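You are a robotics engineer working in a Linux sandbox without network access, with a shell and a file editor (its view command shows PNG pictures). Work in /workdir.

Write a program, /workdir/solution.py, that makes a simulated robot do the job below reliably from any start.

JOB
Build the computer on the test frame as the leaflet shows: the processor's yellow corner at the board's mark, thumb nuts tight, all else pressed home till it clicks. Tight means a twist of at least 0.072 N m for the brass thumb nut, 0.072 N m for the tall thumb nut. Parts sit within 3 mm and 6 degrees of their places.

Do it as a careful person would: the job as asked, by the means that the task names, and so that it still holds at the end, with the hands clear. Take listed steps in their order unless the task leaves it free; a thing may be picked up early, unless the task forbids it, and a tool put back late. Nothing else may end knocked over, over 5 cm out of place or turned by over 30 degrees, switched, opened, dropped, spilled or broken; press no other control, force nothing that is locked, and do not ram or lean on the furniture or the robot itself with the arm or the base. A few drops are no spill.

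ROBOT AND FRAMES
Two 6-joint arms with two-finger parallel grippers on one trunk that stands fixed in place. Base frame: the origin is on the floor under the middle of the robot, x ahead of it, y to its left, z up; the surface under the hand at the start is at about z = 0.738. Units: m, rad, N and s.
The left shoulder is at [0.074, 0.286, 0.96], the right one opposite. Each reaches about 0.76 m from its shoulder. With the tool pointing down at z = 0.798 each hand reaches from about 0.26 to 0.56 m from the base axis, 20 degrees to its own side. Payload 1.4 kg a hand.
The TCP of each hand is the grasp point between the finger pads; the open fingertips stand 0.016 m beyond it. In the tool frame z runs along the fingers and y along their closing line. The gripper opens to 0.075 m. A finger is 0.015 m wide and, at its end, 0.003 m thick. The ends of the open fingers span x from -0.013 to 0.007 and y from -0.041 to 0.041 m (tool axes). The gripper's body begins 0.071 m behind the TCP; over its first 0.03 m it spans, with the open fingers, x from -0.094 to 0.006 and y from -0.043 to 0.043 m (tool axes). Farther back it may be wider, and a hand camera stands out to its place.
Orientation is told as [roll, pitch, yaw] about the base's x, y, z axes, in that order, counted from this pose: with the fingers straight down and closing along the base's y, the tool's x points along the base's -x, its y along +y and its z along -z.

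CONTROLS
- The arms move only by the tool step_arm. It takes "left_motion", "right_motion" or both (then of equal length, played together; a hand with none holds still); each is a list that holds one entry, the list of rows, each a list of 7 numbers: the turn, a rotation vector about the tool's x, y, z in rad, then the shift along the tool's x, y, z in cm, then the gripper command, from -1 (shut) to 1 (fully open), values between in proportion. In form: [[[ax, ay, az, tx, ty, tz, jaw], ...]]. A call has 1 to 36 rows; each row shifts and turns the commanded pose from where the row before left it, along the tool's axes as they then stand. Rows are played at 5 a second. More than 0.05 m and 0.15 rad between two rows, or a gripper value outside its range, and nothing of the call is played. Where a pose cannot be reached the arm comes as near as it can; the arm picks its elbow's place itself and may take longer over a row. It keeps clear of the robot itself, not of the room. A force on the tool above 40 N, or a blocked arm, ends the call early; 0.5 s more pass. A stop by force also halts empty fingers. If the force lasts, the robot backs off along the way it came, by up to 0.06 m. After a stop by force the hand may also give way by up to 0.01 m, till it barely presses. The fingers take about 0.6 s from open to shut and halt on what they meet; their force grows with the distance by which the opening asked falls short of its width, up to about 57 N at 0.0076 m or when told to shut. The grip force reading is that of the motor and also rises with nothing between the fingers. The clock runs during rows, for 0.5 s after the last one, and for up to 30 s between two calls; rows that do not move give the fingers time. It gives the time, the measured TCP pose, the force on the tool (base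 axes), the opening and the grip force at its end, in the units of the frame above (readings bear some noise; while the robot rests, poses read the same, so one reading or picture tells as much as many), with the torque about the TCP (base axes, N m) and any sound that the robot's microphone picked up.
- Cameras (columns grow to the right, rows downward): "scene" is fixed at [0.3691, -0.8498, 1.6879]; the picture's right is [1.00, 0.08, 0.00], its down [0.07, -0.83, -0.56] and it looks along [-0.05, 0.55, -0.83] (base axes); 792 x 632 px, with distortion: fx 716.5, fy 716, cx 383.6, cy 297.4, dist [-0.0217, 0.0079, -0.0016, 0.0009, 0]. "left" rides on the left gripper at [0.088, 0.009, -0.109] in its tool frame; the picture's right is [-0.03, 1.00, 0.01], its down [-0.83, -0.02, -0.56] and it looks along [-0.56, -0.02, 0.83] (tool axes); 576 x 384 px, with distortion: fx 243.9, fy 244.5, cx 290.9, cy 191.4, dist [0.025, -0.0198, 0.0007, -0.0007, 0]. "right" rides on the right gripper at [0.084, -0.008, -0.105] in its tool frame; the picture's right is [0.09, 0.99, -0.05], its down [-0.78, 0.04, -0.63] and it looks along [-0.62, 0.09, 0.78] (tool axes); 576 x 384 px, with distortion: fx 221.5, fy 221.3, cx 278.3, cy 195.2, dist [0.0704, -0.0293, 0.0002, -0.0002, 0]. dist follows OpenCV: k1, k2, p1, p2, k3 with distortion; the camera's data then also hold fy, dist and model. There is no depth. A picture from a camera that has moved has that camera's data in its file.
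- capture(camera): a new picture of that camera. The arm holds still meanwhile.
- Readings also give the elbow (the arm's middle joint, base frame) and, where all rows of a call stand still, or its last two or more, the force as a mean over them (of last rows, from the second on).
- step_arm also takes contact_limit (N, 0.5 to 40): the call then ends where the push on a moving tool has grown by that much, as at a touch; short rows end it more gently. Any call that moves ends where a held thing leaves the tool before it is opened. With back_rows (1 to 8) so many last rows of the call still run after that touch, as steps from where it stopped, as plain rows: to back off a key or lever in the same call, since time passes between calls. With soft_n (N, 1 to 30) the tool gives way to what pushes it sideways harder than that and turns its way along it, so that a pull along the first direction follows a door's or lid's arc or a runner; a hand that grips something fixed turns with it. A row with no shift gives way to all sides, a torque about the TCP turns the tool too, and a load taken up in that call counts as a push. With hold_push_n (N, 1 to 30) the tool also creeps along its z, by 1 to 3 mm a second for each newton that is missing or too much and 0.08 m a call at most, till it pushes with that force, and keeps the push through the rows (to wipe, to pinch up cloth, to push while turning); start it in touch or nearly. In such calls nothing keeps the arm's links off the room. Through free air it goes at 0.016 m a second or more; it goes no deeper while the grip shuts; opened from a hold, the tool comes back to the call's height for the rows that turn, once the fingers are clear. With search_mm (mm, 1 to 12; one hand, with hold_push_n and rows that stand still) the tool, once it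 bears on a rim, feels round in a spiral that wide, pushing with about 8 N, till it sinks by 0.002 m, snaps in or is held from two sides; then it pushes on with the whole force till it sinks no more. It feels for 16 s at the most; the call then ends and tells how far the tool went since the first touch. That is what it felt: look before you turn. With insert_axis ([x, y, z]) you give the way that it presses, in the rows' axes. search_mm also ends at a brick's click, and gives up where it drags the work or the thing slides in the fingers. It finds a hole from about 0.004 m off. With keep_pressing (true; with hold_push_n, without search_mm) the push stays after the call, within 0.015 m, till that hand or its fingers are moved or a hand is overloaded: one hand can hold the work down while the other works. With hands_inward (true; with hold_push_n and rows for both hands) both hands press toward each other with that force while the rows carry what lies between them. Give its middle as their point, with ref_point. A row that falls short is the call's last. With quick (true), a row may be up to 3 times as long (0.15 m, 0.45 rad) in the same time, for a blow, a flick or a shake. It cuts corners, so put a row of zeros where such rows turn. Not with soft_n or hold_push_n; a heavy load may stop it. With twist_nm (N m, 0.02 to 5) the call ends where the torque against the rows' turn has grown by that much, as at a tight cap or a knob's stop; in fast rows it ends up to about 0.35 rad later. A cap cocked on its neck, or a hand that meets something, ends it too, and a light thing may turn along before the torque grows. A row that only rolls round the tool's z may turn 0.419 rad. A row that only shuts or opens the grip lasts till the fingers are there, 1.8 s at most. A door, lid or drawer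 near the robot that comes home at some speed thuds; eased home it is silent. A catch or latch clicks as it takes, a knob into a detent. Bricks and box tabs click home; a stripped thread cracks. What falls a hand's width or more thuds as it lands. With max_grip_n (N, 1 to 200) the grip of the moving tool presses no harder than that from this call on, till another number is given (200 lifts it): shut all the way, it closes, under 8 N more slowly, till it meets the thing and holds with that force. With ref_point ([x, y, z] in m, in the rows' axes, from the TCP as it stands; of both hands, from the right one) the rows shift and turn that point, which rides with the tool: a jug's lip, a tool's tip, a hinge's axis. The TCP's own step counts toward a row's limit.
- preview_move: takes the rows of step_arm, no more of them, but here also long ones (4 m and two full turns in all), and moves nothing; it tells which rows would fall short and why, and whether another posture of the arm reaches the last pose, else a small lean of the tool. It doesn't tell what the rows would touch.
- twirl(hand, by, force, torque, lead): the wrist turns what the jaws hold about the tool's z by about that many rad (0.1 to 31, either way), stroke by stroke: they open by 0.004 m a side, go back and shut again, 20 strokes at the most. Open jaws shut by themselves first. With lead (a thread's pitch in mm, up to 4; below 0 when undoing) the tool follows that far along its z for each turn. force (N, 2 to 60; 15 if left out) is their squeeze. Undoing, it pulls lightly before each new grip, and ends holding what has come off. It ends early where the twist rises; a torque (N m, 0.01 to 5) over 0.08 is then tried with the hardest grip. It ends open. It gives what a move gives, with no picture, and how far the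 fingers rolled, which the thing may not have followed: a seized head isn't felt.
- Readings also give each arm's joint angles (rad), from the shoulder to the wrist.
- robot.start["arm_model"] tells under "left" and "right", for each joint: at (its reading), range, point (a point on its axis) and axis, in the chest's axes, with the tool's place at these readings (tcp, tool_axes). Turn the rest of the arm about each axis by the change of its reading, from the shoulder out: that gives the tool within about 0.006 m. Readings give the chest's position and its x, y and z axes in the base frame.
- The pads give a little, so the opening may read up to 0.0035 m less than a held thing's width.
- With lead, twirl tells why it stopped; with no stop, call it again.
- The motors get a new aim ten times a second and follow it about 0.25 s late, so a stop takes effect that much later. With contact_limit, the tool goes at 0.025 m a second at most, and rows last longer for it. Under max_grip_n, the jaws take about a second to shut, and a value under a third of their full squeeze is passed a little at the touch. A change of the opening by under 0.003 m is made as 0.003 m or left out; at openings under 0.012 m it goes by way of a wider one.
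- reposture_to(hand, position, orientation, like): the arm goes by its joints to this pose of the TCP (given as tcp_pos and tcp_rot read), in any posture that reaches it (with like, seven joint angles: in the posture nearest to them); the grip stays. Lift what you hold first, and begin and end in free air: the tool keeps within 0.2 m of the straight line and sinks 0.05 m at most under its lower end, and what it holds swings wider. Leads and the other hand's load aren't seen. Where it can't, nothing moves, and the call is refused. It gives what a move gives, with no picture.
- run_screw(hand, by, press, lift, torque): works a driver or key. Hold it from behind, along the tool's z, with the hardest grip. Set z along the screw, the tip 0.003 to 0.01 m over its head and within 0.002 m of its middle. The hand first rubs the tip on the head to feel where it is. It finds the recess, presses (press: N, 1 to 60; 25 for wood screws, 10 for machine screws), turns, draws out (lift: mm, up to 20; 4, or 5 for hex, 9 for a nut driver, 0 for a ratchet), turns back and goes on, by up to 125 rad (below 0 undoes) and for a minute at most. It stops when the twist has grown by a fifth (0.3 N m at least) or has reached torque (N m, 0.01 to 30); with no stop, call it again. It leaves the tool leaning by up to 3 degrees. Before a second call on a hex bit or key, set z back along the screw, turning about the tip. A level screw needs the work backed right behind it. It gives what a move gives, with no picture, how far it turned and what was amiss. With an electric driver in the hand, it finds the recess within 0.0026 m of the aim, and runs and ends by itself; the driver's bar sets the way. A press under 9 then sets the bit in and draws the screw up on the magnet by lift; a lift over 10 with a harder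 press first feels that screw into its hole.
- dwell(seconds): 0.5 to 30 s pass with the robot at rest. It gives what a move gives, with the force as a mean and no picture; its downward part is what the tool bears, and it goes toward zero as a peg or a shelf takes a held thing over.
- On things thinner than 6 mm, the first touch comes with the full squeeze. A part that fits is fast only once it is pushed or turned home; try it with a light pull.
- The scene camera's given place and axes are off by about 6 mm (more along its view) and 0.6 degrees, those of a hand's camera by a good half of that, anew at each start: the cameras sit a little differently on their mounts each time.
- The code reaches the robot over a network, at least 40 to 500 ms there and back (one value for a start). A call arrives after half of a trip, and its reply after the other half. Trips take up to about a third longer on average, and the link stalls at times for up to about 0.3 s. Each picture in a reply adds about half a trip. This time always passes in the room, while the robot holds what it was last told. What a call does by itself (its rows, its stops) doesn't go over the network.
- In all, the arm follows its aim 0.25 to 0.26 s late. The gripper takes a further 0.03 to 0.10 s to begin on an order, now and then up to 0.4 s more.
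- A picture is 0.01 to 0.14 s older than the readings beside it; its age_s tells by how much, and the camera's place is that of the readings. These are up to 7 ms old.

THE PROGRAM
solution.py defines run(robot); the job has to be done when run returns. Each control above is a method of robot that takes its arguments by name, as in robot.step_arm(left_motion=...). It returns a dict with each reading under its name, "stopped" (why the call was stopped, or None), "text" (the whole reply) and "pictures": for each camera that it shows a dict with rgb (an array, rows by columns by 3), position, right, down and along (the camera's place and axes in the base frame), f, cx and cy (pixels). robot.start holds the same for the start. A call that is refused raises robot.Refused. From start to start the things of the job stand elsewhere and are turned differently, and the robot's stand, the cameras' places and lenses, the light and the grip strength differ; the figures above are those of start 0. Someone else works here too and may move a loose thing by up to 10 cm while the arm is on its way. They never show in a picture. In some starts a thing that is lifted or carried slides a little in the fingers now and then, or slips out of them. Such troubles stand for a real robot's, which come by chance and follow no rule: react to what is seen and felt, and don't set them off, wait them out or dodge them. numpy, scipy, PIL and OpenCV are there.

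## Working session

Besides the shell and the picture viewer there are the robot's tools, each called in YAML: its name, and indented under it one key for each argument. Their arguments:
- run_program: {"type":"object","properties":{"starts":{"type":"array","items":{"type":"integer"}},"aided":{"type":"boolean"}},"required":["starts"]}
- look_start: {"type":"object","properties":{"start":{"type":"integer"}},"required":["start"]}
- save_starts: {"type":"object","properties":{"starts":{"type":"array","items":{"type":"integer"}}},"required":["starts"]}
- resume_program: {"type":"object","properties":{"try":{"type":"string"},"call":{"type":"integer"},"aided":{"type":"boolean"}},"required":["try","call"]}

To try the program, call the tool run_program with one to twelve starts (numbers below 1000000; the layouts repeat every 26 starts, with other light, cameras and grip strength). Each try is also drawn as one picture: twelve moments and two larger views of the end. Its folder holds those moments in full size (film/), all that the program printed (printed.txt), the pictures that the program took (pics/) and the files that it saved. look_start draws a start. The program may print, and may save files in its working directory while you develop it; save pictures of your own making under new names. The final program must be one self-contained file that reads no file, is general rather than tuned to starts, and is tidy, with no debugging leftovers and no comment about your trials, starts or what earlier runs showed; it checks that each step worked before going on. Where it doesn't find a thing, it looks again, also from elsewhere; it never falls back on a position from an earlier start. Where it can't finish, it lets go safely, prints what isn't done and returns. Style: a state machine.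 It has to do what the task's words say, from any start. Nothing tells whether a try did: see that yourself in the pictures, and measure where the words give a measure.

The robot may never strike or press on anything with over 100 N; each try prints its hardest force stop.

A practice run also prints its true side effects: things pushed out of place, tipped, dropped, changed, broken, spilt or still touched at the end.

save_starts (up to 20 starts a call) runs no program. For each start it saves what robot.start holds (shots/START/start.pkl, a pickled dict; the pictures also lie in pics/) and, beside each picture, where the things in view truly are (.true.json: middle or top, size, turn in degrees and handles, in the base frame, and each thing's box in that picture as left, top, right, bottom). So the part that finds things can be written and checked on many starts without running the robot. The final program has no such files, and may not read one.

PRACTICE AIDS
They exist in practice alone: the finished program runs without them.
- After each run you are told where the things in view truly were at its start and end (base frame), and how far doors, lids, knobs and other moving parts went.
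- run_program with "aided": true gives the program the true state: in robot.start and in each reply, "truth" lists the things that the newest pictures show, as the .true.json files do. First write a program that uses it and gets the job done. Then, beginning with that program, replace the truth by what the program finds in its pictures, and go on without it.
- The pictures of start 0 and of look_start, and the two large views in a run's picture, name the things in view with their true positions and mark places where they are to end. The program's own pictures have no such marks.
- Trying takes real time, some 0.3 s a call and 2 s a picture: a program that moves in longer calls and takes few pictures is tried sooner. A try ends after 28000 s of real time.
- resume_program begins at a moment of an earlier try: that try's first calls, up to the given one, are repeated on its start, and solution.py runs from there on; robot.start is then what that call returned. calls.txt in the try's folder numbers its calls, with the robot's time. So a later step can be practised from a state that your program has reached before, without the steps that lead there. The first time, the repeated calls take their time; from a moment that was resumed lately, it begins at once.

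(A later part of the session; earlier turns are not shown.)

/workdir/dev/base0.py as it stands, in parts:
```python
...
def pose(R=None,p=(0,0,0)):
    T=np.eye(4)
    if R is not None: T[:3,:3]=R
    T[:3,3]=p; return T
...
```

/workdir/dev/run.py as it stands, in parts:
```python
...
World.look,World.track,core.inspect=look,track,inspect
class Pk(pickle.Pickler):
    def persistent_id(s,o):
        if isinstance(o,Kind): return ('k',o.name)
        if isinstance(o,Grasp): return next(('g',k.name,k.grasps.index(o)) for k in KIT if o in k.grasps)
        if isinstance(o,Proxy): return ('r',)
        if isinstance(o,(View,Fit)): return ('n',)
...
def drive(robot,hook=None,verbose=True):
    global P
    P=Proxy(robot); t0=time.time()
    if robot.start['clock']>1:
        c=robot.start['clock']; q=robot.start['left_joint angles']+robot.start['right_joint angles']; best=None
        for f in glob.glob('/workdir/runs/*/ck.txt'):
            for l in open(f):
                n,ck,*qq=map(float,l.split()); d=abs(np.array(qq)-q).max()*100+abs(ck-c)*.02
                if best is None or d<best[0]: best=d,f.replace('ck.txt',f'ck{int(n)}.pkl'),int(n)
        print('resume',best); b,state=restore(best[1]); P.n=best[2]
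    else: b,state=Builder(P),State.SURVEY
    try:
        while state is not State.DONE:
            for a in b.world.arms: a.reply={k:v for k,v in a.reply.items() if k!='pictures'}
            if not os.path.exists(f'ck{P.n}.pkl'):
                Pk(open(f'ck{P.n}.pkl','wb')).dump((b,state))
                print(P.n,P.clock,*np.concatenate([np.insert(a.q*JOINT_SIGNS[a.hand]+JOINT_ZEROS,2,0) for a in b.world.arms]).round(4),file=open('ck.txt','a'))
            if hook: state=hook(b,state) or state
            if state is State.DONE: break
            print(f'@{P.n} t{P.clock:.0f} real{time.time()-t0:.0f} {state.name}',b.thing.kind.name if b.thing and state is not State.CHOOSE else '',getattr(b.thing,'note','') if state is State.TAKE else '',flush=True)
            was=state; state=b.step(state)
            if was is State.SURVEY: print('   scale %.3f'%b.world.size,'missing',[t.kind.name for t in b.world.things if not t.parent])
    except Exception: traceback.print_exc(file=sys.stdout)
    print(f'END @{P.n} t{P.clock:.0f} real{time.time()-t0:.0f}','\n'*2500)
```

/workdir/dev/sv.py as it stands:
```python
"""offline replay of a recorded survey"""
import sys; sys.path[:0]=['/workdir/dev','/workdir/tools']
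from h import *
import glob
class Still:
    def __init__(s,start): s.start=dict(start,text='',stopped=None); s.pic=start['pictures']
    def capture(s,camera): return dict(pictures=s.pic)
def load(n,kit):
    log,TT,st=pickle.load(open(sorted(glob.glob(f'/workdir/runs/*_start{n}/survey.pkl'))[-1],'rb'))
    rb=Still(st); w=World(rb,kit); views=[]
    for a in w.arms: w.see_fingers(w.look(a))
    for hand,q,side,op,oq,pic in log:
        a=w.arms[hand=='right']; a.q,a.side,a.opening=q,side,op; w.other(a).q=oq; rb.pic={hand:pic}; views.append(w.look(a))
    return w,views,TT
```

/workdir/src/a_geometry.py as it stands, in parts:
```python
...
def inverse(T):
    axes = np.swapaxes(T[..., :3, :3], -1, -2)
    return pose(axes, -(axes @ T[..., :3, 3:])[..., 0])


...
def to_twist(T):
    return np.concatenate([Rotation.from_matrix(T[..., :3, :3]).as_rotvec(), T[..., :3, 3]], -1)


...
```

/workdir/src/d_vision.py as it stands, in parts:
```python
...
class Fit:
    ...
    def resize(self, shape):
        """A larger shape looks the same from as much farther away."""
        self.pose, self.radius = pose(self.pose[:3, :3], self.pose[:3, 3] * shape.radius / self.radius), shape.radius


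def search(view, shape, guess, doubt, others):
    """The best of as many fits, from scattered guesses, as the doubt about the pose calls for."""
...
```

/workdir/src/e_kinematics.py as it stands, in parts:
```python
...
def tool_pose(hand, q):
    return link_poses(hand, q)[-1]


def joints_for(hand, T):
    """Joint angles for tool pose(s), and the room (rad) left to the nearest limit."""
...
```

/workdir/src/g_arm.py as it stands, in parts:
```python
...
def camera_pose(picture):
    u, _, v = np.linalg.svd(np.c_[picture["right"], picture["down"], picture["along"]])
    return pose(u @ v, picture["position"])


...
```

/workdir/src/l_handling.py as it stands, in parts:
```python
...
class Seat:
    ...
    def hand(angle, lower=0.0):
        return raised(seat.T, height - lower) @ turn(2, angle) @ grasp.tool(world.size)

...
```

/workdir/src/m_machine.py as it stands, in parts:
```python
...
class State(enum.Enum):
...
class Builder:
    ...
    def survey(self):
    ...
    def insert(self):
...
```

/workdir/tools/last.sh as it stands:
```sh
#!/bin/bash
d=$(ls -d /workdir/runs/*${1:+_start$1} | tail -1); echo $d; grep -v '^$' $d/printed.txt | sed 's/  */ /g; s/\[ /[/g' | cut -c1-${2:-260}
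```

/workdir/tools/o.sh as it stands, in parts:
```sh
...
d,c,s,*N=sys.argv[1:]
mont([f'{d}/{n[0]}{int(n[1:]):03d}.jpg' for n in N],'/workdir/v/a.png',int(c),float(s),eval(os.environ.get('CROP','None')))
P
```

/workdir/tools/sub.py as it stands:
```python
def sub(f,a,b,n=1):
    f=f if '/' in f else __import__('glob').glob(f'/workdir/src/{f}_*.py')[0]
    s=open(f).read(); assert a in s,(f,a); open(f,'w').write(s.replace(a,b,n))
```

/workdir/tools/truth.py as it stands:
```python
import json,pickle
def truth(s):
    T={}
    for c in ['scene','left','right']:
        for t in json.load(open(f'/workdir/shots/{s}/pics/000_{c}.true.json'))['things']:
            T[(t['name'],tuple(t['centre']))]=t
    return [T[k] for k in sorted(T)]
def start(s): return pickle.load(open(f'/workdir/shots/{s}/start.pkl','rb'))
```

```bash
cd /workdir && cat > tools/log.py <<'E'
"""log.py start [from_call [to_call]] : condensed log, looks on one line"""
import sys,glob,re
d=sorted(glob.glob(f'/workdir/runs/*{sys.argv[1]}' if '_' in sys.argv[1] else f'/workdir/runs/*_start{sys.argv[1]}'))[-1]; lo=int(sys.argv[2]) if len(sys.argv)>2 else 0; hi=int(sys.argv[3]) if len(sys.argv)>3 else 1e9
skip=sys.argv[4] if len(sys.argv)>4 else '^$'
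n=0; out=d[9:]
for l in open(d+'/printed.txt'):
    l=re.sub(' +',' ',l.strip()).replace('[ ','[').replace(' ]',']').replace('. ',' ').replace('.]',']')
    m=re.match(r'[@#](\d+)',l)
    if m: n=int(m[1])
    if not l or not lo<=n<=hi or re.search(' (CHOOSE|PLAN)',l) or re.search(skip,l): continue
    out+=(' ' if l[0]=='#' else '\n')+l.replace('; ',',').replace(' q',':').replace(' s','/') if l[0]=='#' else '\n'+l
print(out)
E
python tools/log.py 6; python tools/log.py 11; python tools/log.py 15
```

```text
runs/027_start6
@2 t0 real1 SURVEY
scale 0.940 missing []
@50 t123 real122 TAKE mainboard 0.1 L0[0,74,21]= #52 l test -,mainb:75/14 #56 l mainb:74/15 #59 l mainb:73/10 #64 l mainb:71/8 #66 l mainb:70/0
@66 t152 real140 INSERT mainboard #69 l mainb:62/4,test:77/1 #77 l test:81/4,mainb:62/6 #85 l test:81/1,mainb:62/5 #93 l test:81/12,mainb:61/24 #102 l test:75/1,mainb:62/14
peck 0.0 0.0 [-103.8 -11.9 1.7 3.3 -27.7 20.4] #110 l test:75/15,mainb:61/2 #118 l test:79/1,mainb:61/3 #124 l test:79/3,mainb:61/6 #135 l test:76/10,mainb:61/10
peck 0.0 0.0 [-0.5 5.7 0.1 -0.5 -0.1 2.1]
press 8 [3.8 7.6 0 -1 1.3 1.6] [0.7, -2.1, 4.4]
press 12 [2.8 4.7 -1 -1.2 0.7 1.8] [2.6, -1.8, 8.6]
press 16 [4.5 4.7 -1.9 -1.2 0.6 1.1] [3.2, -3.2, 14.0]
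press 20 [11.1 5.8 -1.9 -1.6 2.6 -0.6] [2.0, -1.3, 18.8]
press 24 [10.4 6.8 -2 -1.7 2 -1.1] [2.8, -1.4, 22.3]
press 28 [20.3 8.6 -4.9 -2.9 3.9 -5.4] [4.8, -4.3, 25.9]
press 32 [18.9 8 -5.7 -3 3.4 -5.4] [5.3, -3.6, 29.3] #151 l mainb:63/1,test:73/7,mainb:63/0
left at [5.1 -3.3 0.8 -0.7 -0.9 0.8]
@151 t248 real252 TAKE brass thumb nut 5.0 L60[0,0,14]=~7 #153 l mainb:70/6,brass:59/1 #156 l brass:66/11 #159 l brass:63/5 #161 l brass:72/8 #163 l brass:79/5
@163 t268 real265 INSERT brass thumb nut #166 l brass:43/2,mainb:57/27 #174 l mainb:45/17,brass NO:36/6 #179 l mainb:48/6,brass:42/7 #191 l mainb:57/9,brass:49/4
peck 0.0 0.0 [-4 6 -3 -0.8 -0.2 2.8] #194 l mainb:59/21,brass:63/2
left at [-8.2 -8.9 -1.7 -0.2 0.3 2.5]
@194 t312 real303 TIGHTEN brass thumb nut
stroke right 0.0 200.0 #197 r mainb:70/4,brass:68/2 #201 r mainb:69/10 #203 r mainb:69/3
stroke 0.56 op 10.7 0.0 tq 0.514 [0.4 13.7 25.2 1.2 0 10.9]
stroke 1.11 op 11.2 0.0 tq 0.494 [0.3 17.3 20 0.3 -0 11.5]
stroke 1.67 op 10.5 0.0 tq 0.516 [0.3 16.3 26.1 0.9 0 8]
stroke 2.22 op 11.2 0.0 tq 0.524 [0.3 16.4 22.7 0.3 0 12.7]
stroke 2.78 op 11.0 -0.5 tq 0.764 [0.2 20.4 43.7 2 0 10]
stroke 3.33 op 11.2 -0.2 tq 0.477 [0.1 17.1 18 0.4 0 12.2]
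stroke 3.89 op 11.2 0.0 tq 0.373 [0.3 14.1 16.8 0.1 0 6]
stroke 4.44 op 10.5 0.0 tq 0.416 [0.3 13.5 18 0.2 0 9.6]
stroke 5.00 op 11.2 0.0 tq 0.372 [-0.1 12.5 12.9 -0 0 12]
stroke 5.56 op 10.5 0.0 tq 0.620 [0.1 20.4 30.6 0.9 0 10]
stroke 6.11 op 11.2 -0.5 tq 0.602 [0.6 18.1 29.1 0.7 0 11.7]
stroke 6.67 op 11.2 -0.5 tq 0.612 [0.1 15.2 32.1 1.2 0 12.7]
stroke 7.22 op 11.2 -0.5 tq 0.635 [0.1 17.9 30.1 0.8 0 14.5]
stroke 7.78 op 11.2 -0.7 tq 0.571 [0.4 18.1 25.4 0.6 0 12.6] #261 r mainb:69/9,brass:69/39
@261 t484 real454 TAKE processor 0.2 R0[0,0,1]= #263 r/tora:69/1,netwo:76/6,slott:73/14,proce:75/7 #265 r proce:80/4 #267 r proce:74/14 #269 r proce:74/4 #271 r proce:72/4
@271 t498 real464 INSERT processor #273 r proce:66/2,mainb:76/3 #276 r mainb:74/2,proce:66/2 #279 r mainb:75/9,proce:72/1
peck 0.0 0.0 [0.5 -4.8 -0.4 0.3 -0.3 2.1] #287 r mainb:74/6,proce:67/1 #294 r mainb:74/10,proce:70/2
peck 0.0 0.0 [-0.2 -4.4 1.3 0.6 -0.2 2.1] #298 r mainb:73/20,proce:68/1 #307 r mainb:74/4,proce:67/2
peck 1.0 0.0 [1.5 -3.2 0.1 0.1 1.9 2.2] #315 r mainb:74/19,proce:66/3 #321 r mainb:75/23,proce:69/2 #329 r mainb:74/7,proce:67/4 #336 r mainb:74/2,proce:71/14
peck -1.0 0.0 [0.4 0.7 1.4 -0.4 -0.8 2.1] #341 r mainb:75/5,proce:67/15 #350 r mainb:74/4,proce:71/4
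peck 0.0 0.9 [-0.5 -3.9 1.7 -0.2 0.3 2.6] #353 r mainb:74/10,proce:67/2 #362 r mainb:75/1,proce:72/0
peck 0.0 -0.9 [0.2 -6.9 -2.2 3.1 -0.1 3] #370 r mainb:74/12,proce:69/1 #379 r mainb:73/10,proce:66/7
peck 2.0 0.0 [0.3 -6.8 -0.2 1.5 2 3] #386 r mainb:75/6,proce:72/1 #389 r mainb:76/8,proce:70/1
peck -2.0 0.0 [1.8 6.2 -3.6 -1.8 -1.3 2.7] #396 r mainb:74/2,proce:68/4 #400 r mainb:74/6,proce:67/2
peck 1.1 1.1 [-0.7 4 -1.2 -2.4 0.8 2.8] #404 r mainb:74/3,proce:68/6 #408 r mainb:75/4,proce:71/5
peck -1.1 -1.1 [0.8 3.9 -5.8 -0.3 -0.8 2.7] #414 r mainb:74/4,proce:69/1 #423 r mainb:74/3,proce:65/5
peck 1.1 -1.1 [-0.9 2.2 0.7 -0.2 1.4 2.6] #431 r mainb:75/16,proce:66/1 #439 r mainb:76/9,proce:68/4 #443 r mainb:75/8,proce:73/2 #446 r mainb:76/7,proce:71/4
peck -1.1 1.1 [-0.9 0.1 -0.9 -1.1 -1.3 2.5] #449 r mainb:74/6,proce:68/4 #454 r mainb:74/8,proce:58/2
peck 3.0 0.0 [-2.8 2 0.8 -1.4 2.7 2.7] #461 r mainb:75/7,proce:72/2 #464 r mainb:75/24,proce:73/4 #470 r mainb:75/5,proce:68/11
peck -3.0 0.0 [0.6 -2.1 -1.4 0.5 -3.3 2.7]
insert: the processor does not go into its seat
@470 t702 real640 RECOVER processor
END @470 t702 real640
runs/027_start11
@2 t0 real1 SURVEY
scale 0.971 missing []
@51 t115 real120 TAKE mainboard 0.8 L30[0,74,21]= #53 l test:76/9,mainb:68/3 #56 l mainb:66/1 #58 l mainb:67/10 #60 l mainb:67/6 #62 l mainb:68/1
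@62 t137 real134 INSERT mainboard #65 l mainb:65/4,test:73/2 #73 l test:74/7,mainb:64/15 #81 l test:71/10,mainb:65/10 #89 l test:74/1,mainb:66/13 #98 l test:71/9,mainb:66/10
peck 0.0 0.0 [7.5 4.4 -3.2 -0.2 2.3 10.9] #101 l test:70/7,mainb:65/9 #105 l test:69/15,mainb:66/8
peck 0.0 0.0 [10.1 1.4 -8.4 -0.2 2.5 11.4] #113 l test:70/5,mainb:65/6 #124 l test:70/9,mainb:65/5
peck 1.0 0.0 [4.1 -2.9 -2.2 -0.2 0.7 8] #132 l test:70/7,mainb:65/4 #138 l test:69/2,mainb:65/5 #147 l test:73/5,mainb:65/6
peck -1.0 0.0 [4.3 2.3 -0.5 0.1 1.2 11.5] #155 l test:72/2,mainb:65/6 #163 l test:68/4,mainb:65/7 #171 l test:72/3,mainb:66/10 #180 l test:73/7,mainb:65/4
peck 0.0 0.9 [10.8 1.4 -2.5 -0.3 -0 4.7]
press 8 [6.2 -3.4 0 0.6 -0.2 -0.4] [-5.9, 7.8, 5.4]
press 12 [5.2 -3.9 -1.9 0.6 -0 -0.2] [-2.7, 3.9, 10.1]
press 16 [2.8 -7.6 -1.9 0.8 -0.1 -0] [-6.3, 9.7, 11.9]
press 20 [3.6 -9.7 -1.1 1.3 0 -0] [-1.4, 4.6, 17.9]
press 24 [8.5 -9.7 -0.6 1.2 0.9 0.4] [2.0, 0.0, 21.2]
press 28 [9.8 -19.7 -2.9 3.7 0.2 -2.3] [1.3, -1.0, 25.7]
press 32 [8.1 -27.6 -2.1 5.3 -0.2 -6.9] [-0.7, 4.7, 30.2] #195 l mainb:65/4,test:74/7,mainb:65/0
left at [2 4.6 -2.5 0.7 -0.6 0.6]
@195 t249 real255 TAKE brass thumb nut 2.3 L60[0,0,14]= #197 l mainb:67/6,brass NO:1/0
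take: the brass thumb nut is not where it was
@197 t255 real259 RECOVER brass thumb nut
END @197 t255 real259
runs/027_start15
@2 t0 real1 SURVEY
scale 0.991 missing ['memory module', 'boot stick']
@51 t118 real118 TAKE mainboard 2.9 L20[0,74,21]_L10[0,74,21]= #53 l test:71/2,mainb:70/5 #58 l mainb:69/2 #60 l mainb:69/10 #65 l mainb:69/4 #67 l mainb:67/0
@67 t144 real135 SET_DOWN mainboard #69 l mainb:73/5 #77 l mainb:72/0
@77 t159 real150 TAKE mainboard 0.1 L10[0,74,21]= #79 l mainb:72/12 #82 l mainb:69/7 #84 l mainb:69/8 #86 l mainb:69/7 #88 l mainb:68/2
@88 t174 real161 INSERT mainboard #91 l mainb:66/5,test:73/2 #99 l test:73/2,mainb:65/5 #109 l test:72/7,mainb:66/12
peck 0.0 0.0 [4 1 -0.3 -0 0.3 0.9]
press 8 [6.3 2.1 -0.6 -0.4 0.8 0.9] [9.4, -8.1, 6.4]
press 12 [5.2 2.4 -0.9 -0.4 0.9 1.1] [3.3, -3.0, 8.0]
press 16 [6.1 1.6 0.9 0.1 1 1] [4.0, -3.2, 12.1]
press 20 [6.6 0.8 0.8 0.2 1.1 0.9] [1.9, 0.3, 17.1]
press 24 [12.2 0.1 -2 -0 2.3 0.5] [1.2, 0.9, 21.4]
press 28 [17.4 -2.4 -2.4 0.1 3.1 0.4] [-0.5, 2.6, 24.7]
press 32 [26.5 -17.3 -7.1 2.9 3.7 -4.3] [-1.3, 2.7, 29.4] #124 l mainb:65/11,test:66/8,mainb:67/1
left at [0.6 2.3 -5.1 0.4 0.5 1.5]
@124 t216 real214 TAKE brass thumb nut 5.1 L90[0,0,14]_L-50[0,0,14]= #126 l mainb:69/7,brass:62/225
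take: the brass thumb nut lies otherwise than was thought
@126 t222 real220 TAKE brass thumb nut 5.1 L90[0,0,14]_L-50[0,0,14]= #128 l mainb:69/7,brass:63/142 #130 l brass:60/73 #133 l brass:53/71
take: the jaws stopped at 0.0 mm on the brass thumb nut
@136 t236 real228 RECOVER brass thumb nut
END @136 t236 real228
```

```bash
cd /workdir && cat tools/mont.py && cat > tools/o.py <<'E'
"""o.py cols scale run:call[:x,y,half] ... -> v/a.png"""
import sys,glob,cv2,numpy as np
c,s=int(sys.argv[1]),float(sys.argv[2]); ims=[]
for a in sys.argv[3:]:
    r,n,*k=a.split(':'); d=sorted(glob.glob(f'/workdir/runs/*{r}' if '_' in r else f'/workdir/runs/*_start{r}'))[-1]; im=cv2.imread(f'{d}/o{int(n):03d}.jpg')
    if k: x,y,h=map(int,k[0].split(',')); im=cv2.getRectSubPix(im,(3*h,2*h),(x,y))
    im=cv2.resize(im,(int(576*s),int(384*s)),interpolation=cv2.INTER_AREA); cv2.putText(im,f'{r}:{n}',(4,14),0,.5,(0,255,255),1); ims.append(im)
while len(ims)%c: ims.append(ims[0]*0)
cv2.imwrite('/workdir/v/a.png',np.vstack([np.hstack(ims[i:i+c]) for i in range(0,len(ims),c)]))
E
python tools/o.py 2 1.2 6:93 6:102 6:279:576,380,200 15:126:576,380,200; sed -n 94,103p runs/027_start6/calls.txt | cut -c1-250
```

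```text
import sys,cv2,numpy as np
def mont(files,out,cols=3,scale=1.0,crop=None):
    ims=[]
    for f in files:
        im=cv2.imread(f) if isinstance(f,str) else f
        if crop: im=im[crop[1]:crop[3],crop[0]:crop[2]]
        if scale!=1: im=cv2.resize(im,None,fx=scale,fy=scale,interpolation=cv2.INTER_CUBIC if scale>1 else cv2.INTER_AREA)
        ims.append(im)
    h=max(i.shape[0] for i in ims);w=max(i.shape[1] for i in ims)
    rows=(len(ims)+cols-1)//cols
    M=np.zeros((rows*h,cols*w,3),np.uint8)
    for k,i in enumerate(ims):
        M[k//cols*h:k//cols*h+i.shape[0],k%cols*w:k%cols*w+i.shape[1]]=i
    cv2.imwrite(out,M)
if __name__=='__main__':
    mont(sys.argv[4:],sys.argv[1],int(sys.argv[2]),float(sys.argv[3]))
94 188.1 s step_arm
95 189.1 s step_arm
96 190.2 s step_arm
97 191.2 s step_arm
98 192.2 s step_arm
99 193.2 s step_arm
100 194.9 s step_arm
101 195.9 s step_arm
102 196.1 s capture
103 198.7 s step_arm
```

View /workdir/v/a.png

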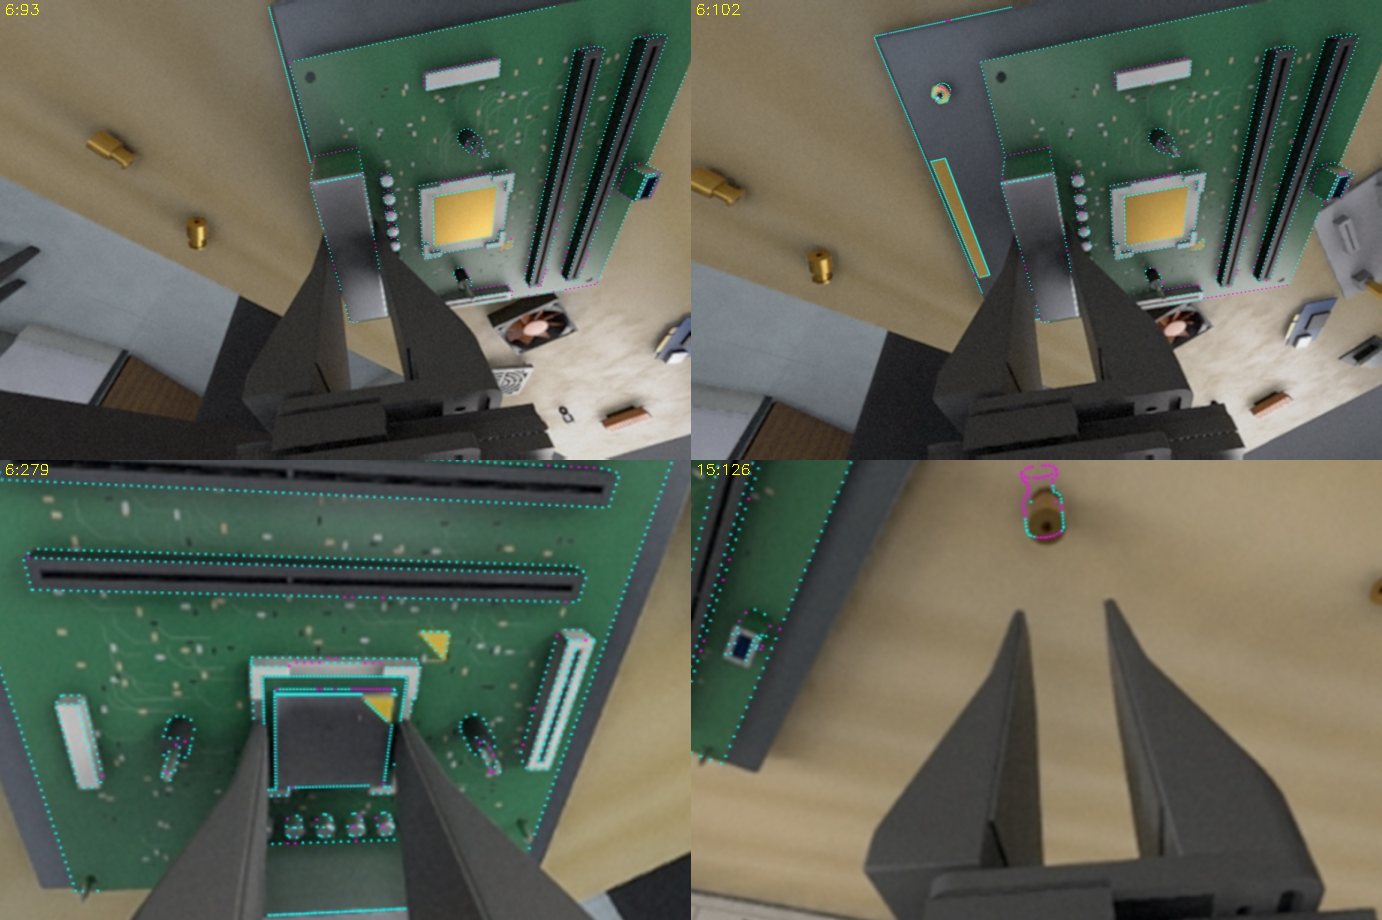

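```bash
cd /workdir && python - <<'E'
import sys; sys.path.insert(0,'tools')
from sub import sub
sub('dev/run.py','class Pk(','''real_take=Arm.take
def take_(a,rep):
    real_take(a,rep)
    if hasattr(a,'command') and P: c=joints_for(a.hand,a.command)[0]; i=lambda v:' '.join('%d'%x for x in (v*1e3).round()); print(P.n,a.hand[0],'q',i(a.q),'| lag',i(c-a.q),'| bias',i(a.bias),'| op %.1f F'%(a.opening*1e3),*rep[a.hand+'_force'],file=open('moves.txt','a'))
Arm.take=take_
class Pk(''')
sub('dev/run.py',"if not os.path.exists(f'ck{P.n}.pkl'):","if not os.path.exists(f'ck{P.n}.pkl') and (robot.start['clock']<=1 or P.n>best[2]):")
E
cat > solution.py <<'E'
import sys; sys.path[:0]=['/workdir/dev']
from run import *
def hook(b,state):
    if state is State.CHOOSE: return State.DONE
def run(robot): drive(robot,hook)
E
```

```text
(no output)
```

resume_program:
  try: "027_start6"
  call: 66
  aided: true

```text
start 6: the program ran to its end; ended at 199 s after 37 calls; force stops 0; side effects: the hand isn't clear of tc memory0; picture: runs/028_start6/film.png
truly, at the start (base frame, m): test frame middle [0.456, 0.007, 0.766], turned 38.0 degrees; mainboard middle [0.498, 0.291, 0.764], turned -114.0 degrees; processor middle [0.409, -0.463, 0.761], turned -84.0 degrees; heat sink middle [0.68, -0.316, 0.766], turned -75.0 degrees; brass thumb nut middle [0.338, 0.143, 0.755], turned -166.0 degrees; brass thumb nut middle [0.375, 0.195, 0.755], turned -108.0 degrees; brass thumb nut middle [0.367, 0.291, 0.755], turned 96.0 degrees; brass thumb nut middle [0.215, -0.322, 0.755], turned 112.0 degrees; storage module middle [0.282, -0.407, 0.756], turned 78.0 degrees; tall thumb nut middle [0.252, -0.331, 0.755], turned 63.0 degrees; tall thumb nut middle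 [0.532, 0.425, 0.755], turned -149.0 degrees; cooling fan middle [0.37, -0.136, 0.756], turned -22.0 degrees; fan guard middle [0.281, -0.183, 0.754], turned -59.0 degrees; memory module middle [0.531, -0.258, 0.768], turned -108.0 degrees; memory module middle [0.561, -0.268, 0.768], turned 72.0 degrees; network card middle [0.418, -0.3, 0.753], turned 33.0 degrees
truly, at the end (base frame, m): test frame middle [0.456, 0.007, 0.766], turned 38.0 degrees; mainboard middle [0.455, 0.007, 0.788], turned 38.0 degrees; processor middle [0.409, -0.463, 0.761], turned -84.0 degrees; heat sink middle [0.68, -0.316, 0.766], turned -75.0 degrees; brass thumb nut middle [0.338, 0.143, 0.755], turned -166.0 degrees; brass thumb nut middle [0.375, 0.195, 0.755], turned -108.0 degrees; brass thumb nut middle [0.367, 0.291, 0.755], turned 96.0 degrees; brass thumb nut middle [0.215, -0.322, 0.755], turned 112.0 degrees; storage module middle [0.282, -0.407, 0.756], turned 78.0 degrees; tall thumb nut middle [0.252, -0.331, 0.755], turned 63.0 degrees; tall thumb nut middle [0.532, 0.425, 0.755], turned -149.0 degrees; cooling fan middle [0.37, -0.136, 0.756], turned -22.0 degrees; fan guard middle [0.281, -0.183, 0.754], turned -59.0 degrees; memory module middle [0.531, -0.259, 0.768], turned -108.0 degrees; memory module middle [0.561, -0.268, 0.768], turned 72.0 degrees; network card middle [0.418, -0.3, 0.753], turned 33.0 degrees
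```

```bash
cd /workdir && python tools/log.py 6 0 999 press; d=$(ls -d runs/*_start6|tail -1); head -36 $d/moves.txt; tail -9 $d/moves.txt; tail -2 $d/calls.txt
```

```text
runs/028_start6
resume (np.float64(0.20599999999999985), '/workdir/runs/027_start6/ck66.pkl', 66)
@66 t153 real0 INSERT mainboard #69 l mainb:61/4,test:77/1 #77 l test:80/4,mainb:61/8 #88 l test:76/2,mainb:61/9
peck 0.0 0.0 [-0.3 2.5 -3.2 -0.8 0.1 1.6] #103 l mainb:64/1,test:74/3,mainb:63/0
left at [6 -2.8 -0.9 -0.8 0.1 0.5]
END @103 t199 real45
67 l q -689 424 -171 -255 -42 -1751 | lag -1 8 -4 -16 6 -5 | bias 0 -7 -7 2 0 2 | op 20.5 F -2.4 2.8 -2.1
68 l q -681 660 21 -677 -40 -1756 | lag 5 3 -5 -15 4 -6 | bias 0 -7 -7 2 0 2 | op 20.5 F -0.1 -0.4 -0.2
70 l q -679 677 26 -709 -33 -1758 | lag 3 5 2 -23 15 -4 | bias 1 -8 -8 -1 0 1 | op 20.5 F -2.2 0.4 0.0
71 l q -681 677 31 -721 -28 -1756 | lag -1 -8 -2 -15 12 -1 | bias 0 -9 -7 -5 2 2 | op 20.5 F -3.6 1.2 -1.5
72 l q -684 675 31 -721 -28 -1758 | lag -1 -18 -12 -14 13 -2 | bias 0 -9 -8 -5 2 2 | op 20.5 F -2.1 2.7 -1.6
73 l q -681 675 31 -728 -28 -1758 | lag 0 -13 -17 -8 14 2 | bias 0 -9 -8 -6 3 2 | op 20.5 F -3.9 1.6 -1.7
74 l q -682 675 29 -712 -28 -1754 | lag -1 -8 -15 -4 15 3 | bias 0 -9 -8 -4 4 2 | op 20.5 F -2.8 1.9 -2.7
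75 l q -682 677 29 -719 -28 -1759 | lag -2 -4 -14 -17 15 -4 | bias 0 -9 -8 -7 4 2 | op 20.3 F -4.3 1.5 -1.4
76 l q -684 675 28 -719 -23 -1752 | lag 0 -15 -12 -19 11 1 | bias 0 -9 -8 -7 5 2 | op 20.3 F -1.7 0.6 -2.0
78 l q -684 679 28 -726 -30 -1756 | lag -2 4 -8 -15 0 -5 | bias 0 -9 -8 -8 4 2 | op 20.3 F 0.8 -2.2 -0.4
79 l q -686 679 28 -726 -23 -1756 | lag -2 -8 -5 -6 10 -6 | bias 0 -9 -8 -8 4 2 | op 20.3 F 2.2 -0.8 -0.9
80 l q -684 677 29 -721 -32 -1759 | lag -1 -18 -2 -3 1 -3 | bias 0 -9 -8 -8 3 2 | op 20.3 F 6.5 -5.4 -3.3
81 l q -684 679 29 -723 -30 -1754 | lag -2 -15 -3 -20 17 3 | bias 0 -9 -8 -9 3 2 | op 20.3 F 1.9 -1.6 -2.3
82 l q -684 677 29 -723 -26 -1758 | lag -3 -22 -5 -19 14 -3 | bias 0 -9 -8 -9 5 2 | op 20.3 F 2.0 -1.5 -2.8
83 l q -684 689 36 -742 -26 -1756 | lag -3 2 -2 -16 13 2 | bias 0 -9 -8 -10 5 3 | op 20.3 F -1.8 1.1 -1.0
84 l q -684 691 40 -742 -32 -1759 | lag 0 14 5 23 0 5 | bias 0 -9 -8 -10 5 3 | op 20.3 F 1.9 -1.6 0.1
85 l q -682 696 43 -751 -32 -1759 | lag -2 11 3 29 -1 5 | bias 0 -9 -8 -10 5 3 | op 20.3 F 1.7 -0.9 -0.3
86 l q -684 698 45 -756 -32 -1759 | lag 1 13 4 26 -1 4 | bias 0 -9 -8 -10 5 3 | op 20.3 F -0.4 0.8 2.3
87 l q -684 696 45 -756 -30 -1759 | lag 0 18 5 22 -3 4 | bias 0 -9 -8 -10 5 3 | op 20.3 F 1.5 -1.4 1.4
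89 l q -686 700 47 -752 -30 -1758 | lag 2 37 19 51 -14 5 | bias 0 -9 -8 -10 5 3 | op 20.3 F 2.9 -1.3 6.3
90 l q -686 700 47 -752 -30 -1758 | lag 1 40 20 48 -14 5 | bias 0 -9 -8 -10 5 3 | op 20.3 F 1.3 -1.2 6.9
91 l q -684 700 47 -752 -32 -1758 | lag -2 65 36 80 -23 5 | bias 0 -9 -8 -10 5 3 | op 20.3 F 4.7 -3.1 11.2
92 l q -682 703 47 -751 -32 -1759 | lag -2 85 50 116 -34 6 | bias 0 -9 -8 -10 5 3 | op 20.3 F 1.7 -2.5 13.8
93 l q -684 705 52 -747 -32 -1759 | lag 1 109 62 143 -45 6 | bias 0 -9 -8 -10 5 3 | op 20.3 F 4.2 -1.8 18.4
94 l q -686 705 52 -747 -32 -1759 | lag 2 112 63 139 -45 6 | bias 0 -9 -8 -10 5 3 | op 20.3 F 3.1 -2.0 17.9
95 l q -689 710 47 -742 -32 -1758 | lag 3 132 83 167 -55 5 | bias 0 -9 -8 -10 5 3 | op 20.5 F 1.2 -0.3 22.1
96 l q -684 721 47 -740 -33 -1761 | lag -3 146 100 197 -66 8 | bias 0 -9 -8 -10 5 3 | op 20.3 F 4.6 -3.2 25.2
97 l q -684 721 47 -742 -33 -1759 | lag 0 154 104 187 -65 6 | bias 0 -9 -8 -10 5 3 | op 20.3 F 3.4 -3.4 25.0
98 l q -688 723 49 -740 -33 -1759 | lag 4 177 117 218 -76 7 | bias 0 -9 -8 -10 5 3 | op 20.3 F 9.4 -7.2 29.7
99 l q -686 723 49 -740 -33 -1759 | lag 0 179 117 217 -76 7 | bias 0 -9 -8 -10 5 3 | op 20.3 F 7.2 -5.5 28.9
100 l q -684 702 40 -754 -25 -1758 | lag 0 4 7 -25 -1 6 | bias 0 -9 -8 -10 5 3 | op 20.3 F 1.9 -2.3 4.4
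101 l q -686 700 54 -770 -25 -1756 | lag 2 6 -7 -9 -1 4 | bias 0 -9 -8 -10 5 3 | op 29.3 F 0.2 -0.1 0.8
102 l q -682 632 0 -669 -26 -1756 | lag 0 -16 -13 9 1 2 | bias 0 -9 -8 -10 5 3 | op 29.3 F -0.2 0.9 -3.2
94 l q -686 705 52 -747 -32 -1759 | lag 2 112 63 139 -45 6 | bias 0 -9 -8 -10 5 3 | op 20.3 F 3.1 -2.0 17.9
95 l q -689 710 47 -742 -32 -1758 | lag 3 132 83 167 -55 5 | bias 0 -9 -8 -10 5 3 | op 20.5 F 1.2 -0.3 22.1
96 l q -684 721 47 -740 -33 -1761 | lag -3 146 100 197 -66 8 | bias 0 -9 -8 -10 5 3 | op 20.3 F 4.6 -3.2 25.2
97 l q -684 721 47 -742 -33 -1759 | lag 0 154 104 187 -65 6 | bias 0 -9 -8 -10 5 3 | op 20.3 F 3.4 -3.4 25.0
98 l q -688 723 49 -740 -33 -1759 | lag 4 177 117 218 -76 7 | bias 0 -9 -8 -10 5 3 | op 20.3 F 9.4 -7.2 29.7
99 l q -686 723 49 -740 -33 -1759 | lag 0 179 117 217 -76 7 | bias 0 -9 -8 -10 5 3 | op 20.3 F 7.2 -5.5 28.9
100 l q -684 702 40 -754 -25 -1758 | lag 0 4 7 -25 -1 6 | bias 0 -9 -8 -10 5 3 | op 20.3 F 1.9 -2.3 4.4
101 l q -686 700 54 -770 -25 -1756 | lag 2 6 -7 -9 -1 4 | bias 0 -9 -8 -10 5 3 | op 29.3 F 0.2 -0.1 0.8
102 l q -682 632 0 -669 -26 -1756 | lag 0 -16 -13 9 1 2 | bias 0 -9 -8 -10 5 3 | op 29.3 F -0.2 0.9 -3.2
102 198.8 s step_arm
103 199.1 s capture
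```

```bash
cd /workdir && cat > /tmp/c.py <<'E'
import sys; sys.path[:0]=['/workdir/dev']
from reach import *
D=[];E=[]
for n in range(26):
    s=start(n)
    for h in SHOULDER:
        q=(np.delete(s[h+'_joint angles'],2)-JOINT_ZEROS)*JOINT_SIGNS[h]; T=pose(Rotation.from_euler('xyz',s[h+'_tcp_rot']).as_matrix(),s[h+'_tcp_pos'])@DOWN
        D.append(joints_for(h,T)[0]-q); E.append(to_twist(inverse(tool_pose(h,q))@T))
print(np.mean(D,0)*1e3,np.std(D,0)*1e3,np.mean(E,0)*1e3,np.std(E,0)*1e3)
for n in (100,101,106):
    log,TT,st=pickle.load(open(sorted(glob.glob(f'/workdir/runs/*_start{n}/survey.pkl'))[-1],'rb'))
    for h in SHOULDER:
        M=np.array([inverse(tool_pose(h,l[1]))@camera_pose(l[5]) for l in log if l[0]==h]); t=to_twist(inverse(M[0])@M); print(n,h,t.std(0)*1e3)
print({k:v for k,v in log[0][5].items() if k!='rgb'}); print(start(0)['text'] if 'text' in start(0) else list(start(0)))
E
python /tmp/c.py; grep -n "tcp_pos\|noise" dev/base0.py | head
```

```text
[-0.0815  0.0565  0.2094 -0.1359 -0.002   0.2015] [0.8059 0.9945 1.0534 0.9851 0.8211 0.9155] [ 0.056   0.2545 -0.1188  0.0308 -0.0202  0.0603] [0.9686 1.0456 0.8893 0.2443 0.2099 0.2688]
100 left [0.8235 0.7865 0.6675 0.1769 0.1683 0.1977]
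100 right [0.6718 0.7803 0.5734 0.2313 0.1386 0.115 ]
101 left [1.0899 0.5271 0.7987 0.1949 0.1442 0.1842]
101 right [0.8546 1.1419 0.743  0.1537 0.2313 0.2082]
106 left [1.3606 0.8979 0.9608 0.1831 0.1836 0.2663]
106 right [1.6278 1.1873 0.8786 0.1407 0.1699 0.1715]
{'position': array([0.1571, 0.4544, 1.0688]), 'right': array([-0.7246,  0.6846,  0.0796]), 'down': array([0.6396, 0.6251, 0.4474]), 'along': array([ 0.2566,  0.3751, -0.8908]), 'f': 215.4, 'cx': 284.0, 'cy': 196.3, 'fy': 216.1, 'dist': array([ 0.042 , -0.0187,  0.0008, -0.0001,  0.    ]), 'model': 'radial', 'age_s': 0.089}
clock: 0.0
left_tcp_pos: [0.2712, 0.043, 0.9604]
left_tcp_rot: [-0.004, -0.012, -0.005]
left_force: [-0.6, 0.5, 0.4]
left_ft_torque: [0.01, -0.03, 0.0]
left_opening: 0.0752
left_gripper_force: 0.1
left_joint angles: [0.792, 0.337, 0.0, 1.504, 1.288, 1.576, 0.785]
left_elbow: [0.1358, 0.2241, 1.2089]
right_tcp_pos: [0.2865, -0.2713, 1.0083]
right_tcp_rot: [0.009, -0.003, 0.0]
right_force: [0.8, -0.6, -0.1]
right_ft_torque: [0.0, 0.01, 0.0]
right_opening: 0.0752
right_gripper_force: 0.0
right_joint angles: [0.101, 0.0, 0.0, 1.714, 1.424, 1.562, 0.101]
right_elbow: [0.08, -0.2982, 1.224]
chest position: [-0.0001, 0.0, 0.9599]
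chest axes: [[1.0, -0.0005, 0.0], [0.0005, 1.0, 0.0], [0.0, 0.0, 1.0]]
40:def readT(h,r): return pose(Rotation.from_euler('xyz',r[h+'_tcp_rot']).as_matrix()@FLIP,r[h+'_tcp_pos'])
```

```bash
cd /workdir && df -h . | tail -1; du -sh runs/027_start6; ls runs/027_start15/pics | grep png | sed -n 20,30p | tr '\n' ' '; python tools/mont.py v/a.png 3 0.8 $(ls runs/027_start15/pics/*.png | sed -n 26,28p)
```

```text
/dev/vda        252G  3.4G   78G   5% /
52M	runs/027_start6
040_right.png 043_right.png 045_right.png 048_right.png 052_right.png 054_right.png 057_right.png 061_right.png 063_right.png 066_left.png 071_left.png 
```

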